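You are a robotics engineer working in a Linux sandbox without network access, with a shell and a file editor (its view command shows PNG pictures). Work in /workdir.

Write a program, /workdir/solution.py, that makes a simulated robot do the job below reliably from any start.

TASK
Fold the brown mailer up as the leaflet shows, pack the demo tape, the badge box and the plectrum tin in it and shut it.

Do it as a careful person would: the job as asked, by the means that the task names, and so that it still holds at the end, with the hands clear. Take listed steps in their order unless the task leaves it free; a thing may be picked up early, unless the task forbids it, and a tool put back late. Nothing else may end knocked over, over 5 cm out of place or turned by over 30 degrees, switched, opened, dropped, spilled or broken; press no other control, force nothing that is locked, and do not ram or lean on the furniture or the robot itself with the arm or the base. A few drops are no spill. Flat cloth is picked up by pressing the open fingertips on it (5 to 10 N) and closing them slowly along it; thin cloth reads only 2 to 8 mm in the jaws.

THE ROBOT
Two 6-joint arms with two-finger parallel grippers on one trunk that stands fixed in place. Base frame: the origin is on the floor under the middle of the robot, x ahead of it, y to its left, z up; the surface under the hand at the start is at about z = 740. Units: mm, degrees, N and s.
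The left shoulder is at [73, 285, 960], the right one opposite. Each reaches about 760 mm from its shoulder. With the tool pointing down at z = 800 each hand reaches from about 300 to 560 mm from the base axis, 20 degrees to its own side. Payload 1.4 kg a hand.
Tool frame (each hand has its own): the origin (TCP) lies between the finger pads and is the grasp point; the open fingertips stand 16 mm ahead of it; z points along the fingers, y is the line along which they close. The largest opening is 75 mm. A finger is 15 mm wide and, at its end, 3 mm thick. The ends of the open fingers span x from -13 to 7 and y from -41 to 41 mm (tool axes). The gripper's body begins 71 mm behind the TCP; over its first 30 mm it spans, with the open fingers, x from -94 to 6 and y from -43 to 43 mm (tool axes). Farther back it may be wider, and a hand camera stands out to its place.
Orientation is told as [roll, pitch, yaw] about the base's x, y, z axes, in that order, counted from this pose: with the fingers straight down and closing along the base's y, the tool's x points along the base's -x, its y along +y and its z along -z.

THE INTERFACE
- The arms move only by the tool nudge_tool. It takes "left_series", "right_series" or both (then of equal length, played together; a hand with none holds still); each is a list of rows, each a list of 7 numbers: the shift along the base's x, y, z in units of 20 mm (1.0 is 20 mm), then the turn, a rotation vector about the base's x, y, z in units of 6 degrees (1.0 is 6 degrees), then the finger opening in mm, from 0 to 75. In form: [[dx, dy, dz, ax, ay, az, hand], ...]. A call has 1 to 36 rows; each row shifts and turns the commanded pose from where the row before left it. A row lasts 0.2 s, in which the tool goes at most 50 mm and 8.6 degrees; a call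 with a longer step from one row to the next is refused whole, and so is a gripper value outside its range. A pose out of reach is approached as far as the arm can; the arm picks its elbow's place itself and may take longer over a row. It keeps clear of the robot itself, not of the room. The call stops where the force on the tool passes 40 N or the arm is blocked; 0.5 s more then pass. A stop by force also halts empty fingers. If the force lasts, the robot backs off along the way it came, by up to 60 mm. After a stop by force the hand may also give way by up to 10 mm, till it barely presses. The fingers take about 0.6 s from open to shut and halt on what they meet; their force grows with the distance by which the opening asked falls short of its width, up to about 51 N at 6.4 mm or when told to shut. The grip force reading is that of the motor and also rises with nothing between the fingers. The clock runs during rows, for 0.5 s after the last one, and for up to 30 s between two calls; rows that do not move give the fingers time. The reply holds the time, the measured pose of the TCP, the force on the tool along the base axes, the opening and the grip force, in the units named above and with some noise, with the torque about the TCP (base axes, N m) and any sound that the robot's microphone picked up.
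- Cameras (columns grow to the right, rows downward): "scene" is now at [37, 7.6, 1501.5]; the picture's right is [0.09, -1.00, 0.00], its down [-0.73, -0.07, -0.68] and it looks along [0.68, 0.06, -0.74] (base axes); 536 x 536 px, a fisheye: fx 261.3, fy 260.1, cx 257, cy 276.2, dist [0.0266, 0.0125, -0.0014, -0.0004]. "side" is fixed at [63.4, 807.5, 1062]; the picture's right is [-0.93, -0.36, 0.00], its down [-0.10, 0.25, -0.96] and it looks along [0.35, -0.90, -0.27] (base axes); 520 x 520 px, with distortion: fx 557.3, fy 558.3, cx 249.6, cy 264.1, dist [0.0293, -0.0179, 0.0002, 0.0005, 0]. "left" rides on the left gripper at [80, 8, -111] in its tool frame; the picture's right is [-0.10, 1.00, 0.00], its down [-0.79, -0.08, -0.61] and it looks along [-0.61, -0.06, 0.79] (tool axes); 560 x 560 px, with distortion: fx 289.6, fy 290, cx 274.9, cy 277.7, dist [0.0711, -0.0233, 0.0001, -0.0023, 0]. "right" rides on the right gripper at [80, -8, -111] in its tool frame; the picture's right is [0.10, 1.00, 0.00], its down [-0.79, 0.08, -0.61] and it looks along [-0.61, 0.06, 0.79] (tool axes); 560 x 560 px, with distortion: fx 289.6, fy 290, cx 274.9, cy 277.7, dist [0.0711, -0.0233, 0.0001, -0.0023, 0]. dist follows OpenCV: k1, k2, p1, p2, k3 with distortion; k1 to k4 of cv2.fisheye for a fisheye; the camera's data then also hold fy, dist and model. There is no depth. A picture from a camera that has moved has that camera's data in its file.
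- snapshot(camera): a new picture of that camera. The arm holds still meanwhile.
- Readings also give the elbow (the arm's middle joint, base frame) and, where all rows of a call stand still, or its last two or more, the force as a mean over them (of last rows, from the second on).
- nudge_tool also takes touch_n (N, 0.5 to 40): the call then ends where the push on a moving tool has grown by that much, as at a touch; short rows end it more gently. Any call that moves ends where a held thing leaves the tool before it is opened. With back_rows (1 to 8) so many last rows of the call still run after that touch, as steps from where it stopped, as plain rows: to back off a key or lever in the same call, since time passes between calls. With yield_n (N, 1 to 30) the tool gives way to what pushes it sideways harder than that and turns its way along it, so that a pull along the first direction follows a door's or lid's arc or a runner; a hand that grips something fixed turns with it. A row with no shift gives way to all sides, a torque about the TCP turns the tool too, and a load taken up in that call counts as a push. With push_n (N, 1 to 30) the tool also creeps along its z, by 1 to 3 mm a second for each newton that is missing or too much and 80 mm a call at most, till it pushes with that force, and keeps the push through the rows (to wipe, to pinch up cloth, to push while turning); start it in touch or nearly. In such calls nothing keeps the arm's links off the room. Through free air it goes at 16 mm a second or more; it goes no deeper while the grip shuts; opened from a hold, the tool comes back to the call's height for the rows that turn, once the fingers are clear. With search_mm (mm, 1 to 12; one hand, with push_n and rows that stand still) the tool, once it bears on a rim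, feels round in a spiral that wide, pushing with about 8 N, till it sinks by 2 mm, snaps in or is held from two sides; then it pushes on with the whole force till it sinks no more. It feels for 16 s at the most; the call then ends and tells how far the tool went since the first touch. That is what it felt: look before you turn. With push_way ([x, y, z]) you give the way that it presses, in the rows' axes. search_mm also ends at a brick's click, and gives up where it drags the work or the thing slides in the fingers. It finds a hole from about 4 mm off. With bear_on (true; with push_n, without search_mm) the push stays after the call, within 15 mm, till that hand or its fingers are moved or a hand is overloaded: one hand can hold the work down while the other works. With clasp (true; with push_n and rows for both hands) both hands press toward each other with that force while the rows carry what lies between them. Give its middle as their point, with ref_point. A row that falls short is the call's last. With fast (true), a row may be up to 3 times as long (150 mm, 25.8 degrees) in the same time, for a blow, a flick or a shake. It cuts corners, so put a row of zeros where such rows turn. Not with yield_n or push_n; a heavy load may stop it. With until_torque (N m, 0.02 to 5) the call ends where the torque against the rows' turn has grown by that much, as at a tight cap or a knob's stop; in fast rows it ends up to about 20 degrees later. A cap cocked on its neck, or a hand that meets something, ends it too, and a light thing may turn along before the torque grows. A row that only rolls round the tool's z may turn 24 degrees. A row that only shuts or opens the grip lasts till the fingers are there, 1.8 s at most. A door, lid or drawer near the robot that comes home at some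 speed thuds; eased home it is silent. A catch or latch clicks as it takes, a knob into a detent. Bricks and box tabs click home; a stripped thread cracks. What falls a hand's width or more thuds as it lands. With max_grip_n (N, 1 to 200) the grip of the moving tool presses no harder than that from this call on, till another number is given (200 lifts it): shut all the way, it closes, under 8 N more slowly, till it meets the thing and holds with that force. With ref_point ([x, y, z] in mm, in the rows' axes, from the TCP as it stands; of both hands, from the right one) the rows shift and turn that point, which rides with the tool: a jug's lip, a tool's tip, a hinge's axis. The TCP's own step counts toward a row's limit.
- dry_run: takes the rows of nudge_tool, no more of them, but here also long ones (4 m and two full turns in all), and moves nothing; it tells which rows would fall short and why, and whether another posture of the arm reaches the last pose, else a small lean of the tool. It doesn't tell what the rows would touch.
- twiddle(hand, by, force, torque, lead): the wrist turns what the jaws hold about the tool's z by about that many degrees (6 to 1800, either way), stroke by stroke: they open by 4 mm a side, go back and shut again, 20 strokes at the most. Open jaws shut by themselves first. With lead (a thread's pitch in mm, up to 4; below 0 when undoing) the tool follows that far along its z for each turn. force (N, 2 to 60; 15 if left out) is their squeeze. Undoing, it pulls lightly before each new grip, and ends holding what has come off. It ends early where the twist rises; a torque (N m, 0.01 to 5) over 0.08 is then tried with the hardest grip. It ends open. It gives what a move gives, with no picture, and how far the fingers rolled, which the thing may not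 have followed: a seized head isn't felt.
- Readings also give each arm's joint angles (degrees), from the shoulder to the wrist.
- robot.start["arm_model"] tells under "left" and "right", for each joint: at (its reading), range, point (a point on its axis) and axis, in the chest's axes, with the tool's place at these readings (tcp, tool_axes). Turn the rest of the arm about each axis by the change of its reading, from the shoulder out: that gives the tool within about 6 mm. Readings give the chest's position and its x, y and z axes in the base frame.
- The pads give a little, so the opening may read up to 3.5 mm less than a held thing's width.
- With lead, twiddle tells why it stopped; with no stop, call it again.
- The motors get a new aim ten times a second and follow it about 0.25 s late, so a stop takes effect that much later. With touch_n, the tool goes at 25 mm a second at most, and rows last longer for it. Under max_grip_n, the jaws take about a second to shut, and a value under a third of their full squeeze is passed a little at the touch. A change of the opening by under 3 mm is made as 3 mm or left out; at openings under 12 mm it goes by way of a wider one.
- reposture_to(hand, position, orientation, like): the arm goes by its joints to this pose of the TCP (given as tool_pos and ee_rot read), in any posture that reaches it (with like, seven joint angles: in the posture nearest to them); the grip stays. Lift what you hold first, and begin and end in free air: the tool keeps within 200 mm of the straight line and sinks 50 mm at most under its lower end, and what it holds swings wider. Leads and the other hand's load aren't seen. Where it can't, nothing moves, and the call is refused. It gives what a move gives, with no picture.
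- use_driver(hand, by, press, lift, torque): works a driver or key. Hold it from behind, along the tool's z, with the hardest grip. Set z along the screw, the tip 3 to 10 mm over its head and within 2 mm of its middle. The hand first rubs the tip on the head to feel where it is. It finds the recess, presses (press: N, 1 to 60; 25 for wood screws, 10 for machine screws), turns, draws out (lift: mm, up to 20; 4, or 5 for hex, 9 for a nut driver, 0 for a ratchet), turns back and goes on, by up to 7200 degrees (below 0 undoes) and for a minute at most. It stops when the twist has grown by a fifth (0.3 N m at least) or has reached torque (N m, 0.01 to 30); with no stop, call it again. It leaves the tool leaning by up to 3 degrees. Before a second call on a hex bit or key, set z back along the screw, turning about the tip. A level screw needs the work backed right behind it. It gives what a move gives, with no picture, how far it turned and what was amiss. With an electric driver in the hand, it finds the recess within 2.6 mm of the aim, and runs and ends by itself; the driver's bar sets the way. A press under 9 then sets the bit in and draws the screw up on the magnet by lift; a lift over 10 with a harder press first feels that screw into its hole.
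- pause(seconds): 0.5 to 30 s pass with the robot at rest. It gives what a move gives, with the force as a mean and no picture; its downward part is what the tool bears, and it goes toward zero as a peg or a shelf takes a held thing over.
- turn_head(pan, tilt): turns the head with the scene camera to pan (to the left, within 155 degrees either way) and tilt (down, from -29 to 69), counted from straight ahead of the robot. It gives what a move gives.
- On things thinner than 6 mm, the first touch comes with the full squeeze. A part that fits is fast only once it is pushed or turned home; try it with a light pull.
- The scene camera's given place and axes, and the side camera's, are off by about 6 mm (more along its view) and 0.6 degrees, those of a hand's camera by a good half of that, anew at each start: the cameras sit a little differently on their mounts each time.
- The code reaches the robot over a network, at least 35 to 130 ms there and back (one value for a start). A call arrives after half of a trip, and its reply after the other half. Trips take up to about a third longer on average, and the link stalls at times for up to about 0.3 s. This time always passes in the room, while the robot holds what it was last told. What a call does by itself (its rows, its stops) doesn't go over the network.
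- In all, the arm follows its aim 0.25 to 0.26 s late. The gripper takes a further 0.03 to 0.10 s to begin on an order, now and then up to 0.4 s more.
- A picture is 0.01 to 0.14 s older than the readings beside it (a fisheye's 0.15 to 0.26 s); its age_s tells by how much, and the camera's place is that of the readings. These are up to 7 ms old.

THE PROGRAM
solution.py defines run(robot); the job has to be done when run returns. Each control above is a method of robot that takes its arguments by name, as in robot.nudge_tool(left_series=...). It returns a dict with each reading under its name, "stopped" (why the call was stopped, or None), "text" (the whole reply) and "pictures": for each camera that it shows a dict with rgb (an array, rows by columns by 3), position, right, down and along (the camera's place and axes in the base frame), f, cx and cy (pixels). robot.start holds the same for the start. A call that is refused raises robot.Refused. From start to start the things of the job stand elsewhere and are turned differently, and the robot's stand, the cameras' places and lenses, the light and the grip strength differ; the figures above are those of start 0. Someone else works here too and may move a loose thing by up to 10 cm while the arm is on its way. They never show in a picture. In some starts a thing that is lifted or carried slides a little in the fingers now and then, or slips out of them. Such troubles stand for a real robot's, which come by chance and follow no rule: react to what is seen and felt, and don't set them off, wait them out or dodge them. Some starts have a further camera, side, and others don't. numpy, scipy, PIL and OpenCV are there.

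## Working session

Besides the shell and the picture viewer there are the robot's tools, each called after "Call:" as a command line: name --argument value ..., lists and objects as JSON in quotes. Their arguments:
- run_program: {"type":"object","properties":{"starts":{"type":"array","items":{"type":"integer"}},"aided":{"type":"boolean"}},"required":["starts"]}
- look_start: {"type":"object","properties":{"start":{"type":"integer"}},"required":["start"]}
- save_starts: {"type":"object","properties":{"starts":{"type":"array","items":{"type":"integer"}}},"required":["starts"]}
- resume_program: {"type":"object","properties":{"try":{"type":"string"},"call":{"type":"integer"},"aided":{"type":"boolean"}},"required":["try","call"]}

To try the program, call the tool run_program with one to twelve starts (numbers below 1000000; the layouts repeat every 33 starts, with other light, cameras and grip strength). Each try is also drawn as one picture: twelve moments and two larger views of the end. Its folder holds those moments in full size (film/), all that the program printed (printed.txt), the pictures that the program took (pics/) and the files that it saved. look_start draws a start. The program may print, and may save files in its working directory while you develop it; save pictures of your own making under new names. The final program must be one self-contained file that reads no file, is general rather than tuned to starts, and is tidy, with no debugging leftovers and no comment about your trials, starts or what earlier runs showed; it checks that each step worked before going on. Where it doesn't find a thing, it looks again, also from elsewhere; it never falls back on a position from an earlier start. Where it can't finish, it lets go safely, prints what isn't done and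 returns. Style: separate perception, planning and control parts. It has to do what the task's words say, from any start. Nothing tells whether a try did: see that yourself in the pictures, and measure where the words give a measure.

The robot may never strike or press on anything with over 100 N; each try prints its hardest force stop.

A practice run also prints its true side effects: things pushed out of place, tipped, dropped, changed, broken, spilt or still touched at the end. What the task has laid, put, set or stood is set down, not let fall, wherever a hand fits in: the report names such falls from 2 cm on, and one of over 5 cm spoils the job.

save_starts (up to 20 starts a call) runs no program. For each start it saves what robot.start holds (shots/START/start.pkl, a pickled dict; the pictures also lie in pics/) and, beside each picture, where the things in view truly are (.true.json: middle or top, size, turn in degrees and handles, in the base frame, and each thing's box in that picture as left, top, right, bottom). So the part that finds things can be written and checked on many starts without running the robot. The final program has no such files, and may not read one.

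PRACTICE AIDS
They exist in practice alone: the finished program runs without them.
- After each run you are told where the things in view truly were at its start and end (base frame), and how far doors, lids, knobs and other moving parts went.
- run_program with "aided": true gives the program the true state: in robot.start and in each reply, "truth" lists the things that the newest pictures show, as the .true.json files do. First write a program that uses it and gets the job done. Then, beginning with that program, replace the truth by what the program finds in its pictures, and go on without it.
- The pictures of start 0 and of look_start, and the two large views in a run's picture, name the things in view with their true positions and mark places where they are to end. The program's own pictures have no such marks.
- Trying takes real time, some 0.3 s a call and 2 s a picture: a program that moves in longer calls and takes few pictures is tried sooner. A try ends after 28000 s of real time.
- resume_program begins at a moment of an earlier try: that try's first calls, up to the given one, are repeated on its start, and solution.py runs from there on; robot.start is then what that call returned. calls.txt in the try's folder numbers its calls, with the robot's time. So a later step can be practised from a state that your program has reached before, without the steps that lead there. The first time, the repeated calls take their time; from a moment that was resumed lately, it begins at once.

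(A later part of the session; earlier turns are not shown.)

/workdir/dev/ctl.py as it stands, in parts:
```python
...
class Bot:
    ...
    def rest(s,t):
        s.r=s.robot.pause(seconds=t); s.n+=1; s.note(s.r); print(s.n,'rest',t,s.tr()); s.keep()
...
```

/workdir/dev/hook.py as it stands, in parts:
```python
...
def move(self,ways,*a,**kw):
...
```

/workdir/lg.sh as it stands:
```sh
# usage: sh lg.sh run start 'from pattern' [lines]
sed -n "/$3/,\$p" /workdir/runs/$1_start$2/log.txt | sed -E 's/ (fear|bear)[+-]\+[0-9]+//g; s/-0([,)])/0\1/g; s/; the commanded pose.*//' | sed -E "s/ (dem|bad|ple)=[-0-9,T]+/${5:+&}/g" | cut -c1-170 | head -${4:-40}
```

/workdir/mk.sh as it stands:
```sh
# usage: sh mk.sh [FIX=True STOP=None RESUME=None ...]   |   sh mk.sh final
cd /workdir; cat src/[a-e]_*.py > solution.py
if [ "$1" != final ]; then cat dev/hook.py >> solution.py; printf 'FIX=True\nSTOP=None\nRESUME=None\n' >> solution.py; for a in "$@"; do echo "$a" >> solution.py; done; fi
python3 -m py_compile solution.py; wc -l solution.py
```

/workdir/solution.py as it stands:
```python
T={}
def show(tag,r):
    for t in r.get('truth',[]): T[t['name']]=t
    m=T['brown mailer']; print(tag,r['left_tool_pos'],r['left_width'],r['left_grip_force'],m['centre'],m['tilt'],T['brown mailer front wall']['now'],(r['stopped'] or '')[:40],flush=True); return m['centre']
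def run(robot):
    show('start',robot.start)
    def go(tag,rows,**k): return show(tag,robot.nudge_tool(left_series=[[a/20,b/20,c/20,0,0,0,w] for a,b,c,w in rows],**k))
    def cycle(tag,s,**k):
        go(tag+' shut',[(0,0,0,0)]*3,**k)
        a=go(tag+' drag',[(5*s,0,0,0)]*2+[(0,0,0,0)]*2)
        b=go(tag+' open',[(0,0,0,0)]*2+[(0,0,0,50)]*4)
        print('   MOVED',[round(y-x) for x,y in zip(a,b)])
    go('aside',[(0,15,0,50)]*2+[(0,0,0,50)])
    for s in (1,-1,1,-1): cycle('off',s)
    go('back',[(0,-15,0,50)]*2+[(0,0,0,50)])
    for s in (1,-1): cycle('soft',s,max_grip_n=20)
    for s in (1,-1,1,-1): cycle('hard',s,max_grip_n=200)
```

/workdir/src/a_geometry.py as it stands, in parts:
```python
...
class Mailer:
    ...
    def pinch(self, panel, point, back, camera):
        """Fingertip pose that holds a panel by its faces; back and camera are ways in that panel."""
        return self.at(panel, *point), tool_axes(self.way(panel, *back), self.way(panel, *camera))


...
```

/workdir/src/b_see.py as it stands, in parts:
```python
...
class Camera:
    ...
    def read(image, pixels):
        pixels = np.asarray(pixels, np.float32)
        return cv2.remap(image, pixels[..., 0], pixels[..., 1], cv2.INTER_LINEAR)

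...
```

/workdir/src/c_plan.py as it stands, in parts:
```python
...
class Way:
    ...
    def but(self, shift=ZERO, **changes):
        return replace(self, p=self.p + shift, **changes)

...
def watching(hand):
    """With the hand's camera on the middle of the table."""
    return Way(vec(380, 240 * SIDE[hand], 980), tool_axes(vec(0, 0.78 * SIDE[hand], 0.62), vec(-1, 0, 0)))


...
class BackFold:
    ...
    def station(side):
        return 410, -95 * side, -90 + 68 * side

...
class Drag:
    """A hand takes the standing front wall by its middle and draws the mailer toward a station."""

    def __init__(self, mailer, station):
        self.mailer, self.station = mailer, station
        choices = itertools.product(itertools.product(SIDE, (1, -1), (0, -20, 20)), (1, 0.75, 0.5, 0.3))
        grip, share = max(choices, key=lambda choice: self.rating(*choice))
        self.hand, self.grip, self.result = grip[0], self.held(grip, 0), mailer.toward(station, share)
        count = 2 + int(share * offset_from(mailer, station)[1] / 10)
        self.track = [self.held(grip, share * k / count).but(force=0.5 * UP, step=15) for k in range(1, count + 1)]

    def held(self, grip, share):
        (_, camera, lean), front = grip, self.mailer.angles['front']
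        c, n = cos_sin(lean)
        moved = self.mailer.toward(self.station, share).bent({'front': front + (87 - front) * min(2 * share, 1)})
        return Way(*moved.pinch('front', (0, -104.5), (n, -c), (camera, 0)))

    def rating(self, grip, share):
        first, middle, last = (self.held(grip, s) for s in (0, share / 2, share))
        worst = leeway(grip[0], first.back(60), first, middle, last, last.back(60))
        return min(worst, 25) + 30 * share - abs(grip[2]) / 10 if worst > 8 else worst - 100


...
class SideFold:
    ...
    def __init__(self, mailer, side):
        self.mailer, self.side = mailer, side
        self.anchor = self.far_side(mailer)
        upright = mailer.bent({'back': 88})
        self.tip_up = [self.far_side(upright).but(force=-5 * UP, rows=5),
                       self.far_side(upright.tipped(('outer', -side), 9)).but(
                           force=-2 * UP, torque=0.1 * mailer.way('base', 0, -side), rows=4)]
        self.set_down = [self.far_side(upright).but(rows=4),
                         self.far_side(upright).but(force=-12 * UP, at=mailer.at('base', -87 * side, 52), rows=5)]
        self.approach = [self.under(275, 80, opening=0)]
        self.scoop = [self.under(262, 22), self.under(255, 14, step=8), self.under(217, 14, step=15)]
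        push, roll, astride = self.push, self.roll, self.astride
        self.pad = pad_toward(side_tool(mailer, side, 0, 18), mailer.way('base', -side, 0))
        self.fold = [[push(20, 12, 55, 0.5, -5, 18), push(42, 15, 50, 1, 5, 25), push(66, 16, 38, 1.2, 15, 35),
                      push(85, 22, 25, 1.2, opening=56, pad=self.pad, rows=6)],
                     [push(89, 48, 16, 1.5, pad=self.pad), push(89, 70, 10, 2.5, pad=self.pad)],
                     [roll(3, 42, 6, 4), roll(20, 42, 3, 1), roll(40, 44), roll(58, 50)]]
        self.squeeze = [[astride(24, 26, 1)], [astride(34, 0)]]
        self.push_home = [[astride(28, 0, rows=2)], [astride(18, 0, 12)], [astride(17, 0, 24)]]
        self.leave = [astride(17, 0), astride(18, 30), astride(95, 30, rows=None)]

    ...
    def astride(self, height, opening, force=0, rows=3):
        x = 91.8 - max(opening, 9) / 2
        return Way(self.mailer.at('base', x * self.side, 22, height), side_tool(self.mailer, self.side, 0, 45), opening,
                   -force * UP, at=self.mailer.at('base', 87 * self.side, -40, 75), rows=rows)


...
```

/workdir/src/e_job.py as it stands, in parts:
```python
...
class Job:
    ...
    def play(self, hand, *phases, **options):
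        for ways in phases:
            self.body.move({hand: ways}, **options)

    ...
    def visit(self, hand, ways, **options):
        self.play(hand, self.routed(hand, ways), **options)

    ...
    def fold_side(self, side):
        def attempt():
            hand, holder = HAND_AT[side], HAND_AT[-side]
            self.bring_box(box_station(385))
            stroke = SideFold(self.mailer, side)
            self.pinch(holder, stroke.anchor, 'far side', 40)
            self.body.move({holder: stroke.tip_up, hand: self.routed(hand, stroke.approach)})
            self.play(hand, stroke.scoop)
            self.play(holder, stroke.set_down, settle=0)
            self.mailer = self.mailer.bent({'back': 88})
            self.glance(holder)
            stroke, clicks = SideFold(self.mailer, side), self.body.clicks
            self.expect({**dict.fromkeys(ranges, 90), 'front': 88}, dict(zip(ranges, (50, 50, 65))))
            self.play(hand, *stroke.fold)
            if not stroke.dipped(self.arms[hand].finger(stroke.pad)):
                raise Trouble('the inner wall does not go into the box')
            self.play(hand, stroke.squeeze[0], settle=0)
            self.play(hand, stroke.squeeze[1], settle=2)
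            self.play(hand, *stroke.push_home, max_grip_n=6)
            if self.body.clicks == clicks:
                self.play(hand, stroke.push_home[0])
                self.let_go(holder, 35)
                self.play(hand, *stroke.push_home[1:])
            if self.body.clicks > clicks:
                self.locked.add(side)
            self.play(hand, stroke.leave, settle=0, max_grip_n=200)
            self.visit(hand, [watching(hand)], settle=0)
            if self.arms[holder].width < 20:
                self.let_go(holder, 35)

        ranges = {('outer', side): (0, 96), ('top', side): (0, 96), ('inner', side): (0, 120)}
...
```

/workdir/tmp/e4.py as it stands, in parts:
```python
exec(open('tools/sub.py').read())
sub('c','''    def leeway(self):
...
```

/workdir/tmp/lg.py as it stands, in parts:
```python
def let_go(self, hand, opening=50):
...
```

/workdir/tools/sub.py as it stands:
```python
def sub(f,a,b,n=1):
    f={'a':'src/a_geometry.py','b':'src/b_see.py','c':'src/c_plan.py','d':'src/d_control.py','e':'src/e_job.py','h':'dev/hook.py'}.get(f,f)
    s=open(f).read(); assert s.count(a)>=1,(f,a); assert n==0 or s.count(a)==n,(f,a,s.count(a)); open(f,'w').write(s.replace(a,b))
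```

```bash
cd /workdir; cat > tmp/e.py <<'E'
exec(open('tools/sub.py').read())
sub('c','''"""A hand takes the standing front wall by its middle and draws the mailer toward a station."""''','''"""A hand takes the standing front wall beside its notch and draws the mailer toward a station."""''')
sub('c',"moved.pinch('front', (0, -104.5), (n, -c), (camera, 0))","moved.pinch('front', (-24 * camera, -104.5), (n, -c), (camera, 0))")
sub('c','''        self.push_home = [[astride(28, 0, rows=2)], [astride(18, 0, 12)], [astride(17, 0, 24)]]
''','''        self.relax = [astride(28, 0, rows=2)]
        self.loosen = [astride(30, 0), astride(30, 13, rows=4), astride(30, 0, rows=6)]
        self.push_home = [[astride(18, 0, 12)], [astride(17, 0, 24)]]
''')
sub('e','''            self.play(hand, *stroke.push_home, max_grip_n=6)
            if self.body.clicks == clicks:
                self.play(hand, stroke.push_home[0])
                self.let_go(holder, 35)
                self.play(hand, *stroke.push_home[1:])
            if self.body.clicks > clicks:
                self.locked.add(side)
            self.play(hand, stroke.leave, settle=0, max_grip_n=200)
            self.visit(hand, [watching(hand)], settle=0)
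            if self.arms[holder].width < 20:
                self.let_go(holder, 35)
''','''            self.play(hand, stroke.relax, *stroke.push_home, max_grip_n=6)
            for opening in (0, 25, 25):
                if self.body.clicks == clicks:
                    self.body.move({hand: stroke.loosen, holder: [stroke.rest.but(opening=opening)]})
                    self.play(hand, *stroke.push_home)
            if self.body.clicks > clicks:
                self.locked.add(side)
            self.play(holder, [stroke.rest.but(opening=0)])
            self.play(hand, stroke.leave, settle=0, max_grip_n=200)
            self.visit(hand, [watching(hand)], settle=0)
            self.let_go(holder, 35)
''')
E
cat tools/sub.py; sed -n 1,499p src/b_see.py | sed -n 1,290p
```

```text
def sub(f,a,b,n=1):
    f={'a':'src/a_geometry.py','b':'src/b_see.py','c':'src/c_plan.py','d':'src/d_control.py','e':'src/e_job.py','h':'dev/hook.py'}.get(f,f)
    s=open(f).read(); assert s.count(a)>=1,(f,a); assert n==0 or s.count(a)==n,(f,a,s.count(a)); open(f,'w').write(s.replace(a,b))


# ======================================================================================
# Perception: cameras, the mailer's outline, the things to pack, the arms' errors
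# ======================================================================================


class Camera:
    """One picture with the pose and the lens of the camera that took it.

    Colours are told as warmth (blue to brown) and greenness (red to green), both counted from the tint of the
    pale table. Where the tint isn't given, the picture's own pale parts tell it.
    """

    def __init__(self, picture, tint=None):
        self.pos = vec(*picture['position'])
        u, _, v = np.linalg.svd(np.column_stack([picture['right'], picture['down'], picture['along']]))
        self.R = u @ v
        self.focal = vec(picture['f'], picture.get('fy', picture['f']))
        self.centre = vec(picture['cx'], picture['cy'])
        self.lens = np.r_[picture.get('dist', ()), np.zeros(5)][:5]
        self.fisheye = picture.get('model') == 'fisheye'
        self.rgb = cv2.GaussianBlur(np.asarray(picture['rgb'], np.float32), (0, 0), 0.7)
        self.size = vec(*self.rgb.shape[1::-1])
        red, green, blue = cv2.split(self.rgb + 8)
        self.bright = self.rgb.mean(2)
        self.lit = self.bright > 0.45 * np.percentile(self.bright, 80)
        warmth = (red - blue) / (red + blue)
        greenness = 0.42 * warmth + (green - red) / (green + red)
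        if tint is None:
            tint = np.percentile(warmth[self.lit], 20), np.median(greenness[self.lit])
        self.tint, self.warmth, self.greenness = tint, warmth - float(tint[0]), greenness - float(tint[1])
        self.clear = np.ones_like(self.bright)

    def posed(self, pos, R):
        other = copy.copy(self)
        other.pos, other.R = pos, R
        return other

    def nudged(self, change):
        """The camera shifted by change[:3] and turned by change[3:]."""
        return self.posed(self.pos + change[:3], rotation(change[3:]) @ self.R)

    def project(self, points):
        x, y, z = np.moveaxis((points - self.pos) @ self.R, -1, 0)
        k = self.lens
        if self.fisheye:
            r = np.hypot(x, y) + 1e-9
            t = np.arctan2(r, z)
            scale = t * np.polyval([k[3], k[2], k[1], k[0], 1], t * t) / r
            u, v = x * scale, y * scale
        else:
            depth = np.maximum(z, np.hypot(x, y) / 1.55 + 1e-9)
            x, y = x / depth, y / depth
            r2 = x * x + y * y
            scale = 1 + r2 * (k[0] + r2 * (k[1] + r2 * k[4]))
            u = x * scale + 2 * k[2] * x * y + k[3] * (r2 + 2 * x * x)
            v = y * scale + 2 * k[3] * x * y + k[2] * (r2 + 2 * y * y)
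        return np.stack([u, v], -1) * self.focal + self.centre

    def shows(self, pixels, border=2):
        return ((pixels > border) & (pixels < self.size - 1 - border)).all(-1)

    def ray(self, pixel):
        """Line of sight through a pixel, found by refining the lens-free guess."""
        slope = (pixel - self.centre) / self.focal
        for _ in range(12):
            slope = slope + (pixel - self.project(self.pos + self.R @ (*slope, 1))) / self.focal
        return self.R @ (*slope, 1)

    def on_level(self, pixel, height):
        ray = self.ray(pixel)
        return self.pos + ray * (height - self.pos[2]) / ray[2]

    def hide(self, balls):
        """Mark the parts of the picture that these balls cover."""
        for *centre, radius in balls:
            sight = centre - self.pos
            distance = np.linalg.norm(sight)
            if distance > radius + 25 and sight @ self.R[:, 2] > 0.55 * distance:
                side = unit(np.cross(sight, (0.3, 0.5, 0.8)))
                angles = np.linspace(0, 2 * np.pi, 12)
                ring = np.outer(np.cos(angles), side) + np.outer(np.sin(angles), np.cross(side, sight / distance))
                cv2.fillConvexPoly(self.clear, self.project(centre + 1.15 * radius * ring).astype(np.int32), 0)

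    @staticmethod
    def read(image, pixels):
        pixels = np.asarray(pixels, np.float32)
        return cv2.remap(image, pixels[..., 0], pixels[..., 1], cv2.INTER_LINEAR)

    def card_evidence(self):
        """Per pixel: 1 where it has the colour of card, -1 where it is pale, 0 where it is dark or gaudy."""
        evidence = np.clip((self.warmth - 0.1) / 0.04, -1, 1)
        evidence[(evidence < 0) & ~self.lit] = 0
        evidence[(abs(self.greenness) > 0.06) | (self.warmth < -0.15)] = 0
        return evidence * self.clear


def least_squares(residuals, start, spread, scale, rounds=3):
    """Robust Gauss-Newton fit, drawn to zero with the given spread. Returns the fit and its information."""
    x = np.array(start, float)
    for _ in range(rounds):
        r = residuals(x)
        J = np.column_stack([(residuals(x + step) - r) / 0.01 for step in 0.01 * np.eye(len(x))])
        weights = 1 / (1 + (r / scale) ** 2)
        information = J.T @ (J * weights[:, None])
        x -= np.linalg.solve(information + np.diag(spread ** -2.0), J.T @ (weights * r) + x / spread ** 2)
    return x, information


class Rim:
    """Points along the edges of all panels, and a raster of each panel, in the blank's own frame."""
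    SPACING, RASTER = 5.0, 320

    def __init__(self):
        points, tangents, owners, self.rasters = [], [], [], {}
        for index, (name, panel) in enumerate(PANELS.items()):
            outline = np.array(panel[3], float)
            if cv2.contourArea(outline.astype(np.float32), True) < 0:
                outline = outline[::-1]
            for a, b in zip(outline, np.roll(outline, -1, 0)):
                length = np.linalg.norm(b - a)
                for along in np.arange(4, length - 3, self.SPACING):
                    points.append((*(a + (b - a) * along / length), 0))
                    tangents.append((*(b - a) / length, 0))
                    owners.append(index)
            raster = np.zeros((2 * self.RASTER, 2 * self.RASTER), np.uint8)
            cv2.fillPoly(raster, [np.round(outline + self.RASTER).astype(np.int32)], 1)
            self.rasters[name] = cv2.dilate(raster, np.ones((3, 3), np.uint8)) > 0
        self.points, self.tangents, self.owners = map(np.array, (points, tangents, owners))

    @staticmethod
    def carried(mailer, owners, local, shifted=True):
        R, p = map(np.array, zip(*(mailer.frame(name) for name in PANELS)))
        return np.einsum('nij,nj->ni', R[owners], local) + shifted * p[owners]

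    def covers(self, mailer, eye, points):
        """Whether the line of sight through each point meets the mailer anywhere."""
        hit = np.zeros(len(points), bool)
        for name, raster in self.rasters.items():
            R, p = mailer.frame(name)
            origin, rays = (eye - p) @ R, (points - eye) @ R
            for face in (-CARD / 2, CARD / 2):
                reach = (face - origin[2]) / (rays[:, 2] + 1e-9)
                cells = np.clip(origin[:2] + rays[:, :2] * reach[:, None] + self.RASTER + 0.5, 0, 2 * self.RASTER - 1)
                hit |= raster[cells[:, 1].astype(int), cells[:, 0].astype(int)] & (reach > 0)
        return hit

    def outline(self, mailer, camera):
        """The rim points on the mailer's silhouette: their panels, places in them and outward ways in the picture."""
        points = self.carried(mailer, self.owners, self.points)
        tangents = self.carried(mailer, self.owners, self.tangents, False)
        outward = self.carried(mailer, self.owners, np.cross(self.tangents, UP), False)
        normals = self.carried(mailer, self.owners, np.tile(UP, (len(points), 1)), False)
        sight = points - camera.pos
        across = np.cross(tangents, sight / np.linalg.norm(sight, axis=1, keepdims=True))
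        width = np.linalg.norm(across, axis=1, keepdims=True)
        across *= np.sign((across * outward).sum(1, keepdims=True)) / (width + 1e-9)
        face = np.sign((across * normals).sum(1, keepdims=True)) * CARD / 2
        points = points + face * normals
        pixels = camera.project(points)
        keep = (width[:, 0] > 0.35) & camera.shows(pixels, 4) & (camera.read(camera.clear, pixels[None])[0] > 0.5)
        for gap in (2.5, 7):
            keep[keep] = ~self.covers(mailer, camera.pos, (points + gap * across)[keep])
        ways = (camera.project(points + tangents) - pixels)[:, ::-1] * (1, -1)
        ways *= np.sign((ways * (camera.project(points + across) - pixels)).sum(1, keepdims=True))
        ways /= np.linalg.norm(ways, axis=1, keepdims=True) + 1e-9
        return self.owners[keep], (self.points + face * UP)[keep], ways[keep]


RIM = Rim()
GOOD_FIT, FAIR_FIT = 0.62, 0.4


def strongest_step(steps, pixels, ways, offsets):
    """Where each row of step strengths peaks, as pixels, with the peak's height. Near peaks are favoured."""
    rows = np.arange(len(steps))
    best = np.clip((steps * (1 - 0.4 * (offsets / offsets[-1]) ** 2)).argmax(1), 1, len(offsets) - 2)
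    before, peak, after = steps[rows, best - 1], steps[rows, best], steps[rows, best + 1]
    fine = np.clip((before - after) / (2 * (before - 2 * peak + after) - 1e-9), -1, 1)
    return pixels + ways * (offsets[best] + fine * (offsets[1] - offsets[0]))[:, None], peak


def card_edges(camera, pixels, ways, reach):
    """Search outward through each pixel for the step from card to a pale ground."""
    offsets = np.arange(-reach, reach + 0.1, 0.5)
    line = pixels[:, None] + ways[:, None] * offsets[:, None]
    inside, outside = line - 1.2 * ways[:, None], line + 1.2 * ways[:, None]
    steps = camera.read(camera.warmth, inside) - camera.read(camera.warmth, outside)
    beyond = line + 3.5 * ways[:, None]
    pale = camera.read(camera.bright, beyond) > 0.8 * camera.read(camera.bright, line - 3.5 * ways[:, None])
    found, strength = strongest_step(steps * pale * camera.shows(beyond), pixels, ways, offsets)
    return found, strength > 0.06


@dataclass
class Fit:
    """Result of fitting the mailer's outline to pictures."""
    mailer: Mailer
    cameras: list
    information: np.ndarray
    matched: int
    expected: int

    @property
    def share(self):
        return self.matched / max(self.expected, 1)


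def fit_outline(mailer, cameras, camera_spreads, place_spread=(0, 0), angle_spreads=None, reaches=(16, 9, 5, 3, 2)):
    """Adjust the mailer's place, some of its creases and the cameras' poses till its outline fits the pictures.

    Each spread tells how far the given value may be off: (mm, degrees) for a pose, degrees for a crease.
    The reaches are the search ranges of the rounds, in pixels.
    """
    creases = angle_spreads or {}
    spread = np.concatenate([np.repeat(s, 3) for s in camera_spreads]
                            + [np.repeat(place_spread, (2, 1)), list(creases.values())]) + 1e-4
    count = 6 * len(cameras)

    def model(x):
        moved = mailer.placed(*(mailer.pos[:2] + x[count:count + 2]), mailer.yaw + x[count + 2])
        moved = moved.bent({name: mailer.angles[name] + change for name, change in zip(creases, x[count + 3:])})
        return moved, [camera.nudged(x[6 * k:6 * k + 6]) for k, camera in enumerate(cameras)]

    def residuals(x):
        moved, eyes = model(x)
        return np.concatenate([((eye.project(RIM.carried(moved, owners, local)) - found) * ways).sum(1)
                               for eye, (owners, local, ways, found) in zip(eyes, matches)])

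    x = np.zeros(len(spread))
    for reach in reaches:
        moved, eyes = model(x)
        matches, expected = [], 0
        for eye in eyes:
            owners, local, ways = RIM.outline(moved, eye)
            found, good = np.zeros((0, 2)), np.zeros(0, bool)
            if len(owners):
                found, good = card_edges(eye, eye.project(RIM.carried(moved, owners, local)), ways, reach)
            matches.append((owners[good], local[good], ways[good], found[good]))
            expected += len(good)
        x, information = least_squares(residuals, x, spread, max(reach / 5, 0.5), 2)
    return Fit(*model(x), information, int((abs(residuals(x)) < 1.2).sum()), expected)


def find_mailer(camera, mailer, turns, within):
    """Search the table for the mailer as it is folded: turned by one of the turns and within so many mm.

    Returns it with the share of it that was seen as card.
    """
    step, half = 5, 90
    x, y = np.meshgrid(np.arange(40, 860, step), np.arange(-720, 720, step), indexing='ij')
    grid = np.stack([x, y, np.full(x.shape, TABLE)], -1)
    pixels = camera.project(grid)
    evidence = np.pad(camera.read(camera.card_evidence(), pixels) * camera.shows(pixels), half)
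    allowed = (np.linalg.norm(grid - mailer.pos, axis=-1) < within) & (x > 160) & (x < 660)
    best = (-np.inf,)
    for turn in turns:
        turned = mailer.placed(*mailer.pos[:2], mailer.yaw + turn)
        shape = np.zeros((2 * half + 1, 2 * half + 1), np.float32)
        for name in PANELS:
            sight = turned.corners(name) - camera.pos
            shadow = camera.pos + sight * (TABLE - camera.pos[2]) / sight[:, 2:] - mailer.pos
            cv2.fillPoly(shape, [np.round((shadow[:, 1::-1] / step + half) * 16).astype(np.int32)], 1, shift=4)
        scores = np.where(allowed, cv2.matchTemplate(evidence, shape, cv2.TM_CCORR) / shape.sum(), -1)
        cell = np.unravel_index(scores.argmax(), scores.shape)
        best = max(best, (scores[cell], *grid[cell][:2], wrap(turned.yaw)))
    return mailer.placed(*best[1:]), best[0]


def locate_camera(camera, blank):
    """Fit of a camera's true pose to the flat blank, whose place is known."""
    seen, _ = find_mailer(camera, blank, range(-12, 13, 3), 130)
    T = rot_z(blank.yaw - seen.yaw)
    start = camera.posed(blank.pos + T @ (camera.pos - seen.pos), T @ camera.R)
    return fit_outline(blank, [start], [(15, 3)], reaches=(24, 16, 9, 5, 3, 2))


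class Silhouettes:
    """Rates guesses of the mailer by how much card, and how little else, they cover in some pictures."""

    def __init__(self, cameras, centre):
        self.cameras = cameras
        self.evidence = []
        for camera in cameras:
            evidence = camera.card_evidence()[::2, ::2]
            pixel_area = (2 * np.linalg.norm(camera.pos - centre) / camera.focal[0]) ** 2
            self.evidence.append(np.where(evidence > 0, evidence, 2 * evidence) * pixel_area)

    def score(self, mailer):
```

```bash
cd /workdir; sed -n 290,499p src/b_see.py
```

```text
    def score(self, mailer):
        """The area in square mm."""
        corners = [mailer.corners(name) for name in PANELS]
        cuts = np.cumsum([len(c) for c in corners])[:-1]
        total = 0.0
        for camera, evidence in zip(self.cameras, self.evidence):
            mask = np.zeros(evidence.shape, np.uint8)
            for outline in np.split(np.round(camera.project(np.vstack(corners)) * 8).astype(np.int32), cuts):
                cv2.fillPoly(mask, [outline], 1, shift=4)
            total += evidence[mask > 0].sum()
        return total

    def best_angles(self, mailer, ranges):
        """Search each crease through its range. Where the pictures can't tell, the angle stays."""
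        for crease, (low, high) in [*ranges.items()] * min(len(ranges), 2):
            now = mailer.angles[crease]
            best = max([now, *np.arange(low, high + 1, 6)],
                       key=lambda angle: self.score(mailer.bent({crease: angle})) - 6 * abs(angle - now))
            mailer = mailer.bent({crease: best})
        return mailer


def read_mailer(guesses, cameras, ranges, slack=(12, 4)):
    """The mailer as the pictures show it. The first camera is the head's.

    The creases named in ranges are searched; where no guess fits, the table around it is searched too.
    """
    silhouettes = Silhouettes(cameras, guesses[0].pos)
    spreads = [(1.0, 0.12)] * len(cameras)

    def refined(guess):
        loose = {**{crease: 2 for crease in ('front', 'back', 'lid')}, **dict.fromkeys(ranges, 8)}
        loose = {crease: spread for crease, spread in loose.items() if crease in ranges or guess.angles[crease]}
        fit = fit_outline(guess, cameras, spreads, slack, loose)
        searched = silhouettes.best_angles(fit.mailer, ranges)
        if any(abs(searched.angles[crease] - fit.mailer.angles[crease]) > 5 for crease in ranges):
            fit = fit_outline(searched, cameras, spreads, slack, loose)
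        return fit

    fits = []
    for guess in guesses:
        fits.append(refined(guess))
        if fits[-1].share < GOOD_FIT:
            fits.append(refined(find_mailer(cameras[0], guess, range(-28, 29, 4), 140)[0]))
        if fits[-1].share >= GOOD_FIT:
            break
    return max(fits, key=lambda fit: silhouettes.score(fit.mailer))


def coloured_part(name, pixel):
    """Corners, as shares of a thing's size, of the part of it that its colour gives away.

    The corners are blunted as pixels of that many mm blur them.
    """
    low, high, blunt = {TAPE: ((-0.455, -0.38, 0.07), (0.125, -0.38, 0.97), 2.6 * pixel * vec(1, 0, 1)),
                        BADGE: ((-0.49, -0.49, 0.1), (0.49, 0.49, 0.97), 0.8 * pixel * vec(1, 1, 0)),
                        TIN: ((-0.49, -0.49, 0.15), (0.49, 0.49, 0.92), (4 + 0.5 * pixel) * vec(1, 1, 0))}[name]
    signs = np.array([(x, y, z) for x in (1, -1) for y in (1, -1) for z in (1, -1)])
    corners = np.where(signs > 0, high, low)
    return np.vstack([corners - signs * cut for cut in np.diag(blunt / SIZES[name]) if cut.any()])


def blobs(strength):
    """Convex outlines of the patches where the strength passes 1, each drawn at half of its contrast."""
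    mask = cv2.morphologyEx((strength > 1).astype(np.uint8), cv2.MORPH_OPEN, np.ones((3, 3), np.uint8))
    count, labels, boxes, _ = cv2.connectedComponentsWithStats(cv2.dilate(mask, np.ones((5, 5), np.uint8)))
    for index in range(1, count):
        left, top, width, height, area = boxes[index]
        if area > 90:
            window = np.s_[top:top + height, left:left + width]
            patch = strength[window] * (labels[window] == index)
            fine = cv2.resize(patch.astype(np.float32), None, fx=3, fy=3, interpolation=cv2.INTER_LINEAR)
            inside = (fine > np.median(patch[patch > 1]) / 2).astype(np.uint8)
            points = cv2.findNonZero(cv2.morphologyEx(inside, cv2.MORPH_OPEN, np.ones((7, 7), np.uint8)))
            if points is not None:
                yield (cv2.convexHull(points)[:, 0] - 1) / 3 + (left, top)


def colour_blobs(camera, name):
    """Outlines of the patches that have a thing's colour. The tape's green label may be faint behind its case."""
    if name != TAPE:
        return blobs({BADGE: camera.warmth / -0.16, TIN: camera.greenness / -0.07}[name] * (camera.bright > 12))
    label = cv2.GaussianBlur(camera.greenness, (0, 0), 0.9) * (camera.bright > 12)
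    dim = camera.bright < 0.8 * np.percentile(camera.bright, 80)
    return itertools.chain(blobs(label / 0.028), blobs(label * dim / 0.014))


def find_item(camera, name, near=None, floor=TABLE):
    """A thing as it stands in a picture, or None. With near, only within 150 mm of that place."""
    angles = np.linspace(0, 2 * np.pi, 36, endpoint=False)
    ways = np.array([np.cos(angles), np.sin(angles)])
    best, least = None, 0.7
    for blob in colour_blobs(camera, name):
        middle = camera.on_level(blob.mean(0), floor + SIZES[name][2] / 2)
        ahead = (middle - camera.pos) @ camera.R[:, 2] > 0
        if not (ahead and camera.shows(blob).all() and 100 < middle[0] < 760 and abs(middle[1]) < 680):
            continue
        if near is not None and np.linalg.norm((middle - near)[:2]) > 150:
            continue
        extent = (blob @ ways).max(0)
        scale = np.linalg.norm(middle - camera.pos) / camera.focal[0]
        part = coloured_part(name, scale)
        for yaw in range(0, 360 if name == TAPE else 180, 30):
            def guess(x):
                return Item(name, vec(middle[0] + x[0], middle[1] + x[1], floor), yaw + x[2])

            def misfit(x):
                return ((camera.project(guess(x).at(part)) @ ways).max(0) - extent) * scale + x[3]

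            x = np.zeros(4)
            for robustness in (8, 1.5):
                x, _ = least_squares(misfit, x, vec(60, 60, 40, 0.3), robustness)
            item, error = guess(x), (abs(misfit(x)).mean() + abs(x[3]) / 3) / (2 + scale)
            if error < least and (name != TAPE or (camera.pos - item.foot) @ rot_z(item.yaw)[:, 1] < 0):
                best, least = item, error
    return best


def seen_in_box(camera, name, box):
    """Whether a picture from above the box shows a good patch of a thing's colour inside it."""
    for blob in colour_blobs(camera, name):
        middle = camera.on_level(blob.mean(0), TABLE + 0.7 * SIZES[name][2])
        pixel = np.linalg.norm(middle - camera.pos) / camera.focal[0]
        area = cv2.contourArea(blob.astype(np.float32)) * pixel ** 2
        if area > 250 and (abs(box.local(middle)[:2]) < (84, 60)).all():
            return True
    return False


class ArmErrors:
    """How an arm and its camera truly stand, given its readings.

    Each term has a typical value and a spread: the joints' zeros, their sag per N m, the play of their gears,
    the shift and the tilt of the arm's foot, and the shift and the turn of the camera on its mount.
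    """
    TERMS = {'zero': (np.zeros(6), vec(0.4, 0.6, 0.5, 2.0, 1.5, 2.2)),
             'sag': (vec(0, 0.05, 0.07, 0.47, 0.42, 0), vec(0.001, 0.02, 0.04, 0.15, 0.17, 0.001)),
             'play': (vec(0.15, 0.05, 0.02, 0.04, 0.05, 0.04), np.full(6, 0.015)),
             'shift': (vec(6, -1, -3), vec(7, 3, 3.5)),
             'tilt': (vec(0, -0.95, 0), vec(0.25, 0.3, 0.001)),
             'camera shift': (ZERO, np.full(3, 2.7)),
             'camera turn': (ZERO, np.full(3, 0.2))}
    TYPICAL, SPREAD = (np.concatenate(column) for column in zip(*TERMS.values()))

    def __init__(self, hand, change=0.0):
        self.hand = hand
        cuts = np.cumsum([len(typical) for typical, _ in self.TERMS.values()])[:-1]
        self.terms = dict(zip(self.TERMS, np.split(self.TYPICAL + change, cuts)))
        self.tilt = rotation(self.terms['tilt'])

    def _offsets(self, q, flanks):
        return self.terms['zero'] + self.terms['sag'] * weight_torques(self.hand, q) - self.terms['play'] * flanks

    def true_pose(self, q, flanks):
        """Pose of the TCP at these readings; flanks tells which way each joint last moved."""
        p, R = forward(self.hand, q + self._offsets(q, flanks))
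        foot = shoulder(self.hand)
        return foot + self.terms['shift'] + self.tilt @ (p - foot), self.tilt @ R

    def readings_for(self, p, R, flanks):
        """Joint readings at which the TCP truly has this pose."""
        foot = shoulder(self.hand)
        q = inverse(self.hand, foot + (p - foot - self.terms['shift']) @ self.tilt, self.tilt.T @ R, stretch=True)
        return q - self._offsets(q - self.terms['zero'], flanks)

    def camera_pose(self, shot):
        p, R = self.true_pose(shot.q, shot.flanks)
        return p + R @ (shot.mount + self.terms['camera shift']), R @ rotation(self.terms['camera turn']) @ shot.axes


@dataclass
class Shot:
    """A hand camera's picture with the arm's readings and the camera's given place on the tool."""
    hand: str
    camera: Camera
    q: np.ndarray
    flanks: np.ndarray
    mount: np.ndarray
    axes: np.ndarray


def calibrate(blank, shots):
    """Both arms' errors and the blank's exact place, from pictures of the flat blank.

    Also returns how many pictures of the poorer hand agree with the result.
    """
    sightings = []
    for shot in shots:
        fit = locate_camera(shot.camera, blank)
        if fit.matched > 50 and fit.share > 0.6:
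            doubt = 9 * np.linalg.inv(fit.information[:6, :6] + 1e-6 * np.eye(6)) + np.diag([0.09] * 3 + [0.0025] * 3)
            sightings.append((shot, fit.cameras[0], np.linalg.cholesky(np.linalg.inv(doubt)).T))

    def unpack(x):
        return {hand: ArmErrors(hand, change) for hand, change in zip(SIDE, np.split(x[3:], 2))}

    def residuals(x):
        errors, T, rows = unpack(x), rot_z(x[2]), [np.zeros(0)]
        for shot, seen, weight in sightings:
            p, R = errors[shot.hand].camera_pose(shot)
            seen_at = blank.pos + (*x[:2], 0) + T @ (seen.pos - blank.pos)
            rows.append(weight @ np.r_[p - seen_at, rotvec_of(R @ (T @ seen.R).T)])
        return np.concatenate(rows)

    spread = np.r_[12, 12, 1.5, ArmErrors.SPREAD, ArmErrors.SPREAD]
    x, _ = least_squares(residuals, np.zeros(len(spread)), spread, 60, 2)
    x, _ = least_squares(residuals, x, spread, 2, 3)
    agree = abs(residuals(x)).reshape(-1, 6).max(1) < 3.5
    count = min(sum(good and shot.hand == hand for good, (shot, _, _) in zip(agree, sightings)) for hand in SIDE)
    return unpack(x), blank.placed(*(blank.pos[:2] + x[:2]), blank.yaw + x[2]), count
```

```bash
cd /workdir; for f in runs/0[5-8]*/log.txt; do awk -v f=$f '/push_home/{n++; s=s" | "$3" "$4" "$7; if($0~/click/) s=s" CLICK"} !/push_home/&&!/let_go/{ if(n){ sub(/runs\//,"",f); sub(/\/log.txt/,"",f); print f,s}; n=0;s=""}' $f; done | sed -E 's/[lr]\(-?[0-9]+,-?[0-9]+,/z/g; s/F\(-?[0-9]+,/F/g; s/\)//g' | cut -c1-170 | tail -50
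```

```text
070_start13  | z28 F-0,1 w9.1 | z23 F-1,12 w9.2 | z20 F-6,22 w9.4
070_start13  | z31 F-1,6 w8.5 | z23 F-4,18 w9.4 CLICK | z19 F-6,27 w9.5
073_start0  | z27 F-0,0 w9.0 | z22 F-4,19 w9.0 | z16 F-4,29 w9.0
073_start0  | z76 F-4,14 w0.0 | z68 F-9,26 w0.0 | z64 F-12,34 w0.0
073_start0  | z76 F-2,12 w0.0 | z68 F-8,24 w0.0 | z64 F-11,32 w0.0
073_start1  | z32 F0,0 w8.8 | z23 F-0,12 w9.1 | z20 F-3,25 w9.1
073_start1  | z76 F0,8 w0.0 | z79 F0,0 w0.0
073_start1  | z77 F-1,10 w0.0 | z73 F-5,21 w0.0 | z79 F-0,2 w0.0
073_start4  | z25 F0,-0 w9.2 | z21 F-2,19 w9.2 | z13 F-3,28 w9.2
073_start4  | z75 F-1,12 w0.0 | z67 F-7,25 w0.0 | z63 F-10,33 w0.0
073_start4  | z75 F-2,12 w0.0 | z66 F-8,26 w0.0 | z62 F-11,33 w0.0
074_start0  | z27 F-0,1 w9.0 | z22 F-4,20 w9.2 | z14 F-5,29 w9.5 CLICK
075_start1  | z23 F-1,14 w9.1 | z19 F-4,26 w9.4
077_start0  | z26 F-1,1 w9.0 | z22 F-5,23 w9.2 | z16 F-5,30 w9.0
077_start0  | z76 F-1,11 w0.0 | z68 F-11,27 w0.0 | z64 F-13,32 w0.0
077_start0  | z76 F-2,10 w0.0 | z68 F-10,26 w0.0 | z64 F-13,33 w0.0
077_start1  | z25 F-1,0 w9.0 | z22 F-6,23 w9.4 | z17 F-7,32 w9.4
077_start1  | z78 F-3,12 w0.0 | z70 F-8,22 w0.0 | z67 F-10,30 w0.0
077_start1  | z34 F-0,3 w0.0 | z26 F-0,13 w0.0 | z22 F-0,21 w0.0
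077_start2  | z31 F-2,5 w9.1 | z21 F-5,19 w9.4 CLICK | z12 F-3,26 w9.4
077_start2  | z32 F-1,6 w9.1 | z24 F-2,17 w9.4 CLICK | z18 F-4,28 w9.4
077_start3  | z77 F-2,11 w0.0 | z68 F-8,24 w0.0 | z64 F-9,31 w0.0
077_start3  | z28 F0,3 w9.0 | z19 F-2,15 w9.3 CLICK | z13 F-3,26 w9.3
077_start3  | z29 F-0,5 w8.6 | z26 F-8,23 w8.6 | z19 F-10,28 w8.6
077_start31  | z26 F-2,4 w9.0 | z22 F-5,22 w9.3 | z16 F-6,30 w9.3
077_start31  | z76 F-2,11 w0.0 | z68 F-10,24 w0.0 | z64 F-12,33 w0.0
077_start31  | z76 F-0,13 w0.0 | z69 F-7,25 w0.0 | z65 F-9,33 w0.0
077_start4  | z30 F-1,4 w9.2 | z21 F-2,13 w9.2 | z14 F-4,26 w9.2 CLICK
077_start4  | z32 F-1,4 w9.2 | z22 F-1,14 w9.6 CLICK | z18 F-3,25 w9.6
078_start31  | z30 F-2,5 w9.0 | z22 F-3,18 w9.3 CLICK | z15 F-3,26 w9.3
079_start0  | z32 F-1,5 w9.2 | z21 F-3,17 w9.5 CLICK | z15 F-4,26 w9.5
079_start0  | z29 F0,4 w9.2 | z20 F-3,17 w9.5 CLICK | z13 F-3,26 w9.5
079_start1  | z33 F-2,6 w9.2 | z22 F-3,18 w9.5 CLICK | z17 F-2,26 w9.5
079_start1  | z31 F-2,5 w9.1 | z20 F-2,17 w9.4 CLICK | z15 F-4,26 w9.4
079_start11  | z37 F-3,6 w9.2 | z25 F-0,17 w9.2 CLICK | z18 F-4,26 w9.5
079_start11  | z34 F-1,5 w9.2 | z24 F-2,15 w9.5 CLICK | z18 F-2,24 w9.5
079_start5  | z31 F-0,5 w9.2 | z21 F-2,17 w9.5 CLICK | z13 F-3,25 w9.5
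079_start5  | z34 F-1,5 w9.2 | z23 F-2,16 w9.5 CLICK | z17 F-3,26 w9.5
079_start8  | z32 F-1,4 w9.0 | z22 F-1,16 w9.3 CLICK | z15 F-3,25 w9.3
079_start8  | z34 F-0,3 w9.3 | z22 F-2,16 w9.3 CLICK | z16 F-3,25 w9.3
086_start16  | z32 F-1,4 w9.1 | z24 F-3,15 w9.4 CLICK | z19 F-5,26 w9.4
086_start16  | z31 F-1,2 w9.1 | z22 F-2,16 w9.4 CLICK | z15 F-2,25 w9.4
086_start18  | z30 F-2,3 w9.4 | z23 F-4,18 w9.4 CLICK | z17 F-4,27 w9.4
086_start18  | z34 F-1,5 w9.0 | z23 F-1,15 w9.4 CLICK | z17 F-4,25 w9.4
086_start6  | z31 F-1,5 w9.2 | z21 F-3,14 w9.4 CLICK | z13 F-3,25 w9.4
086_start6  | z32 F0,4 w9.2 | z23 F-1,16 w9.4 CLICK | z16 F-2,25 w9.4
086_start7  | z33 F-1,4 w8.4 | z30 F-8,22 w8.4 | z23 F-10,29 w8.4 | z33 F-2,1 w8.4 | z29 F-8,20 w8.4 | z23 F-8,28 w8.7
086_start9  | z32 F-1,3 w9.1 | z23 F-3,15 w9.4 CLICK | z19 F-2,25 w9.4
086_start9  | z37 F0,5 w9.1 | z23 F-0,13 w9.4 CLICK | z17 F-2,24 w9.6
```

```bash
cd /workdir; python3 - <<'E'
s=open('tmp/e.py').read()
s=s.replace('''            for opening in (0, 25, 25):
                if self.body.clicks == clicks:
                    self.body.move({hand: stroke.loosen, holder: [stroke.rest.but(opening=opening)]})
                    self.play(hand, *stroke.push_home)
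''','''            for _ in range(2):
                if self.body.clicks == clicks:
                    self.play(hand, stroke.loosen, *stroke.push_home)
''').replace('''            self.play(holder, [stroke.rest.but(opening=0)])
''','')
exec(s)
E
sh mk.sh FIX=False "RESUME='086'" "STOP='pack the badge box'"
```

```text
2339 solution.py
```

Call:
resume_program --try "086_start7" --call 223 --aided true

```text
start 7: the program ran to its end; ended at 546 s after 46 calls; force stops 0; side effects: none; picture: runs/090_start7/film.png
truly, at the start (base frame, mm): brown mailer middle [419.0, 142.0, 741.0], turned -132.0 degrees; demo tape middle [341.0, 376.0, 775.0], turned -97.0 degrees; brown mailer inside top [422.0, 139.0, 743.0], turned -132.0 degrees; badge box middle [549.0, -192.0, 749.0], turned 79.0 degrees; plectrum tin middle [415.0, -286.0, 748.0], turned 51.0 degrees; brown mailer front wall middle [350.0, 204.0, 741.0], turned to 0.0 degrees (shut 90.0, open 0.0); brown mailer right inner wall middle [281.0, -12.0, 741.0], turned to 0.0 degrees (shut 90.0, open 0.0); brown mailer right wall top middle [307.0, 17.0, 741.0], turned to 0.0 degrees (shut 90.0, open 0.0); brown mailer right front ear middle [275.0, 119.0, 741.0], turned to -0.0 degrees (shut 90.0, open 0.0); brown mailer right back ear middle [412.0, -3.0, 741.0], turned to 0.0 degrees (shut 90.0, open 0.0); brown mailer left front ear middle [426.0, 287.0, 741.0], turned to -0.0 degrees (shut 90.0, open 0.0); brown mailer right outer wall middle [334.0, 47.0, 741.0], turned to -0.0 degrees (shut 90.0, open 0.0); brown mailer right lid wing middle [484.0, -60.0, 741.0], turned to 0.0 degrees (shut 90.0, open 0.0); brown mailer left outer wall middle [504.0, 237.0, 741.0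], turned to -0.0 degrees (shut 90.0, open 0.0); brown mailer back wall middle [488.0, 80.0, 741.0], turned to -0.0 degrees (shut 90.0, open 0.0); brown mailer left wall top middle [531.0, 266.0, 741.0], turned to 0.0 degrees (shut 90.0, open 0.0)
truly, at the end (base frame, mm): brown mailer middle [378.0, -2.0, 741.0], turned -89.0 degrees; demo tape middle [335.0, 469.0, 775.0], turned -45.0 degrees; brown mailer inside top [382.0, -2.0, 743.0], turned -89.0 degrees; badge box middle [534.0, -473.0, 749.0], turned -1.0 degrees; plectrum tin middle [411.0, -475.0, 748.0], turned 0.0 degrees; brown mailer left lid wing middle [475.0, 106.0, 851.0], turned to -1.2 degrees (shut 90.0, open 0.0); brown mailer right lid wing middle [477.0, -107.0, 851.0], turned to -1.1 degrees (shut 90.0, open 0.0); brown mailer right wall top middle [379.0, -89.0, 815.0], turned to 89.9 degrees (shut 90.0, open 0.0); brown mailer left wall top middle [376.0, 86.0, 815.0], turned to 85.2 degrees (shut 90.0, open 0.0)
truly, parts that move: brown mailer front wall turns from 90 (shut) to 0 (open) degrees: 0 at the start, 0 to 159.1 on the way, 88.8 at the end; brown mailer right inner wall turns from 90 (shut) to 0 (open) degrees: 0 at the start, -0.1 to 112.3 on the way, 89.6 at the end; brown mailer right wall top turns from 90 (shut) to 0 (open) degrees: 0 at the start, -0.5 to 99.4 on the way, 89.9 at the end; brown mailer right front ear turns from 90 (shut) to 0 (open) degrees: -0 at the start, -70.8 to 152.3 on the way, 89.5 at the end; brown mailer right back ear turns from 90 (shut) to 0 (open) degrees: 0 at the start, -27.8 to 153.1 on the way, 89.5 at the end; brown mailer left front ear turns from 90 (shut) to 0 (open) degrees: -0 at the start, -70.8 to 151.8 on the way, 89.5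 at the end; brown mailer right outer wall turns from 90 (shut) to 0 (open) degrees: -0 at the start, -0.2 to 90.3 on the way, 89.6 at the end; brown mailer right lid wing turns from 90 (shut) to 0 (open) degrees: 0 at the start, -1.5 to 1.9 on the way, -1.1 at the end
```

```bash
cd /workdir; sh lg.sh 090 7 '== 223' 60
```

```text
== 223 roll the left wall sim 0 real 827
224 pinch r(89,39,50) F(0,0,0) e(1,-1,-4) r(0,0,0) w40.0 front=88 back=78 lid=-47 fear+=88 bear+=88 wing+=-1 fear-=87 bear-=87 wing-=-1 @=376,-1,-90 
225 pinch r(86,38,51) F(0,0,1) e(0,-1,-3) r(0,0,0) w2.2 bear+=90 @=377,-2,-90 
226 approach r(93,29,46) F(-2,2,0) e(0,0,-4) r(0,0,0) w2.2 l(-275,-9,79) F(0,0,1) e(2,-3,-1) r(0,0,0) w0.0 back=88 outer+=9 @=377,-3,-90 T9 
227 scoop l(-218,-6,14) F(-1,0,-1) e(0,0,0) r(0,0,0) w0.0  
228 set_down r(87,27,44) F(1,0,10) e(3,-3,-6) r(-1,0,-1) w2.2 bear+=91 outer+=1 outer-=9 top-=5 inner-=5 @=377,-4,-90 
230 GLANCE 236/282=0.84 0.1s d (-1,0,0) outer--9  
231 fold l(-85,18,124) F(0,1,1) e(1,-3,0) r(0,0,0) w55.5 back=89 fear-=90 bear-=90 outer-=90 top-=7 inner-=6 @=377,-4,-90 T1 
232 fold l(-50,22,94) F(-2,1,2) e(-4,1,-2) r(0,1,1) w55.5 back=88 top-=57 inner-=13 @=377,-4,-90 
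233 fold l(-58,23,36) F(0,-1,4) e(-1,2,2) r(0,1,0) w34.4 top-=100 inner-=48 
234 squeeze l(-80,24,32) F(-1,-3,7) e(-1,3,8) r(1,1,0) w25.1 inner-=61 
235 squeeze l(-89,23,34) F(2,3,-3) e(1,2,0) r(0,0,0) w8.4 bear+=92 outer+=0 top-=71 inner-=109 @=377,-6,-90 
236 push_home l(-89,23,33) F(-1,-2,4) e(1,2,5) r(1,0,0) w9.0  
237 push_home l(-89,22,22) F(0,-2,16) e(1,1,4) r(1,0,0) w9.3 top-=83 inner-=98 heard: click, click
238 push_home l(-90,18,17) F(1,-4,25) e(-1,-3,0) r(0,0,0) w9.3 top-=85 inner-=96 
239 leave l(-81,24,95) F(1,0,-1) e(-2,3,0) r(0,1,0) w29.4 inner-=94 
240 attempt l(-247,5,238) F(1,0,0) e(-1,1,-1) r(0,0,0) w29.4 lid=-46 
241 let_go r(84,4,101) F(0,2,-1) e(2,1,-3) r(0,0,0) w35.0 bear+=89 
245 SURVEY 841/915=0.92 0.3s d (1,1,1) back-1 outer-+2 top-+7 inner--4  
== 245 roll the right wall sim 501 real 947
246 pinch l(-88,-7,41) F(1,-1,2) e(0,-2,-1) r(0,0,0) w39.7  
247 pinch l(-88,-6,41) F(-1,-1,0) e(-1,-1,-1) r(0,0,0) w8.7 bear+=88 inner-=95 
248 approach l(-93,-7,41) F(0,1,1) e(-1,-2,-1) r(-1,0,0) w8.7 r(276,-1,76) F(-1,1,1) e(-1,0,-4) r(0,0,0) w0.0 @=377,-4,-90 T9 
249 scoop r(219,-2,11) F(1,0,-1) e(0,0,-3) r(0,0,0) w0.0  
250 set_down l(-88,-9,39) F(-1,0,10) e(-2,-5,-3) r(-1,0,0) w8.7 outer+=8 top+=5 inner+=4 @=377,-4,-89 
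252 GLANCE 272/342=0.80 0.1s d (-2,0,0) outer+-8 top-+7  
253 fold r(85,16,122) F(1,2,0) e(0,-2,-1) r(0,0,0) w55.8 fear+=90 bear+=90 outer+=90 top+=7 inner+=6 @=378,-4,-89 
254 fold r(51,20,92) F(2,0,1) e(5,2,-4) r(0,0,-1) w55.8 top+=60 inner+=13 
255 fold r(57,21,34) F(-1,0,3) e(0,3,0) r(0,0,0) w35.3 top+=99 inner+=50 
256 squeeze r(78,21,29) F(1,-3,6) e(0,3,5) r(1,0,0) w26.0 inner+=61 
257 squeeze r(87,22,31) F(-3,2,-4) e(-3,4,-3) r(1,0,0) w8.4 back=86 top+=68 inner+=112 top-=86 @=378,-2,-89 
258 push_home r(87,21,30) F(-1,-1,2) e(-3,3,2) r(1,1,0) w9.0  
259 push_home r(87,20,22) F(1,-3,18) e(-3,2,4) r(1,0,0) w9.3 back=88 top+=84 inner+=96 heard: click, click
260 push_home r(89,16,16) F(1,-2,26) e(-1,-2,-1) r(0,0,0) w9.3 top+=90 inner+=90 
261 leave r(78,20,95) F(0,1,-1) e(0,2,0) r(0,0,0) w29.4  
262 attempt r(240,1,236) F(0,0,2) e(1,2,-2) r(0,0,0) w29.4 front=89 
263 let_go l(-84,-26,98) F(-1,-1,-2) e(0,-1,-1) r(0,0,0) w34.7 back=89 top-=85 inner-=94 
267 SURVEY 811/894=0.91 0.3s d (0,1,0) back-1 outer++1 top++0 inner++0 top-+7  
== 267 pack the badge box sim 543 real 1063
268 pose_both l(-404,-40,365) F(-1,1,1) e(-2,0,6) r(0,0,0) w34.7 r(401,-53,362) F(0,1,1) e(3,1,4) r(1,-1,0) w29.4  
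END front=89 back=89 lid=-46 fear+=90 bear+=90 outer+=90 top+=90 inner+=90 wing+=-1 fear-=90 bear-=90 outer-=90 top-=85 inner-=94 wing-=-1 @=378,-2,-89 sim 546 real 1069
```

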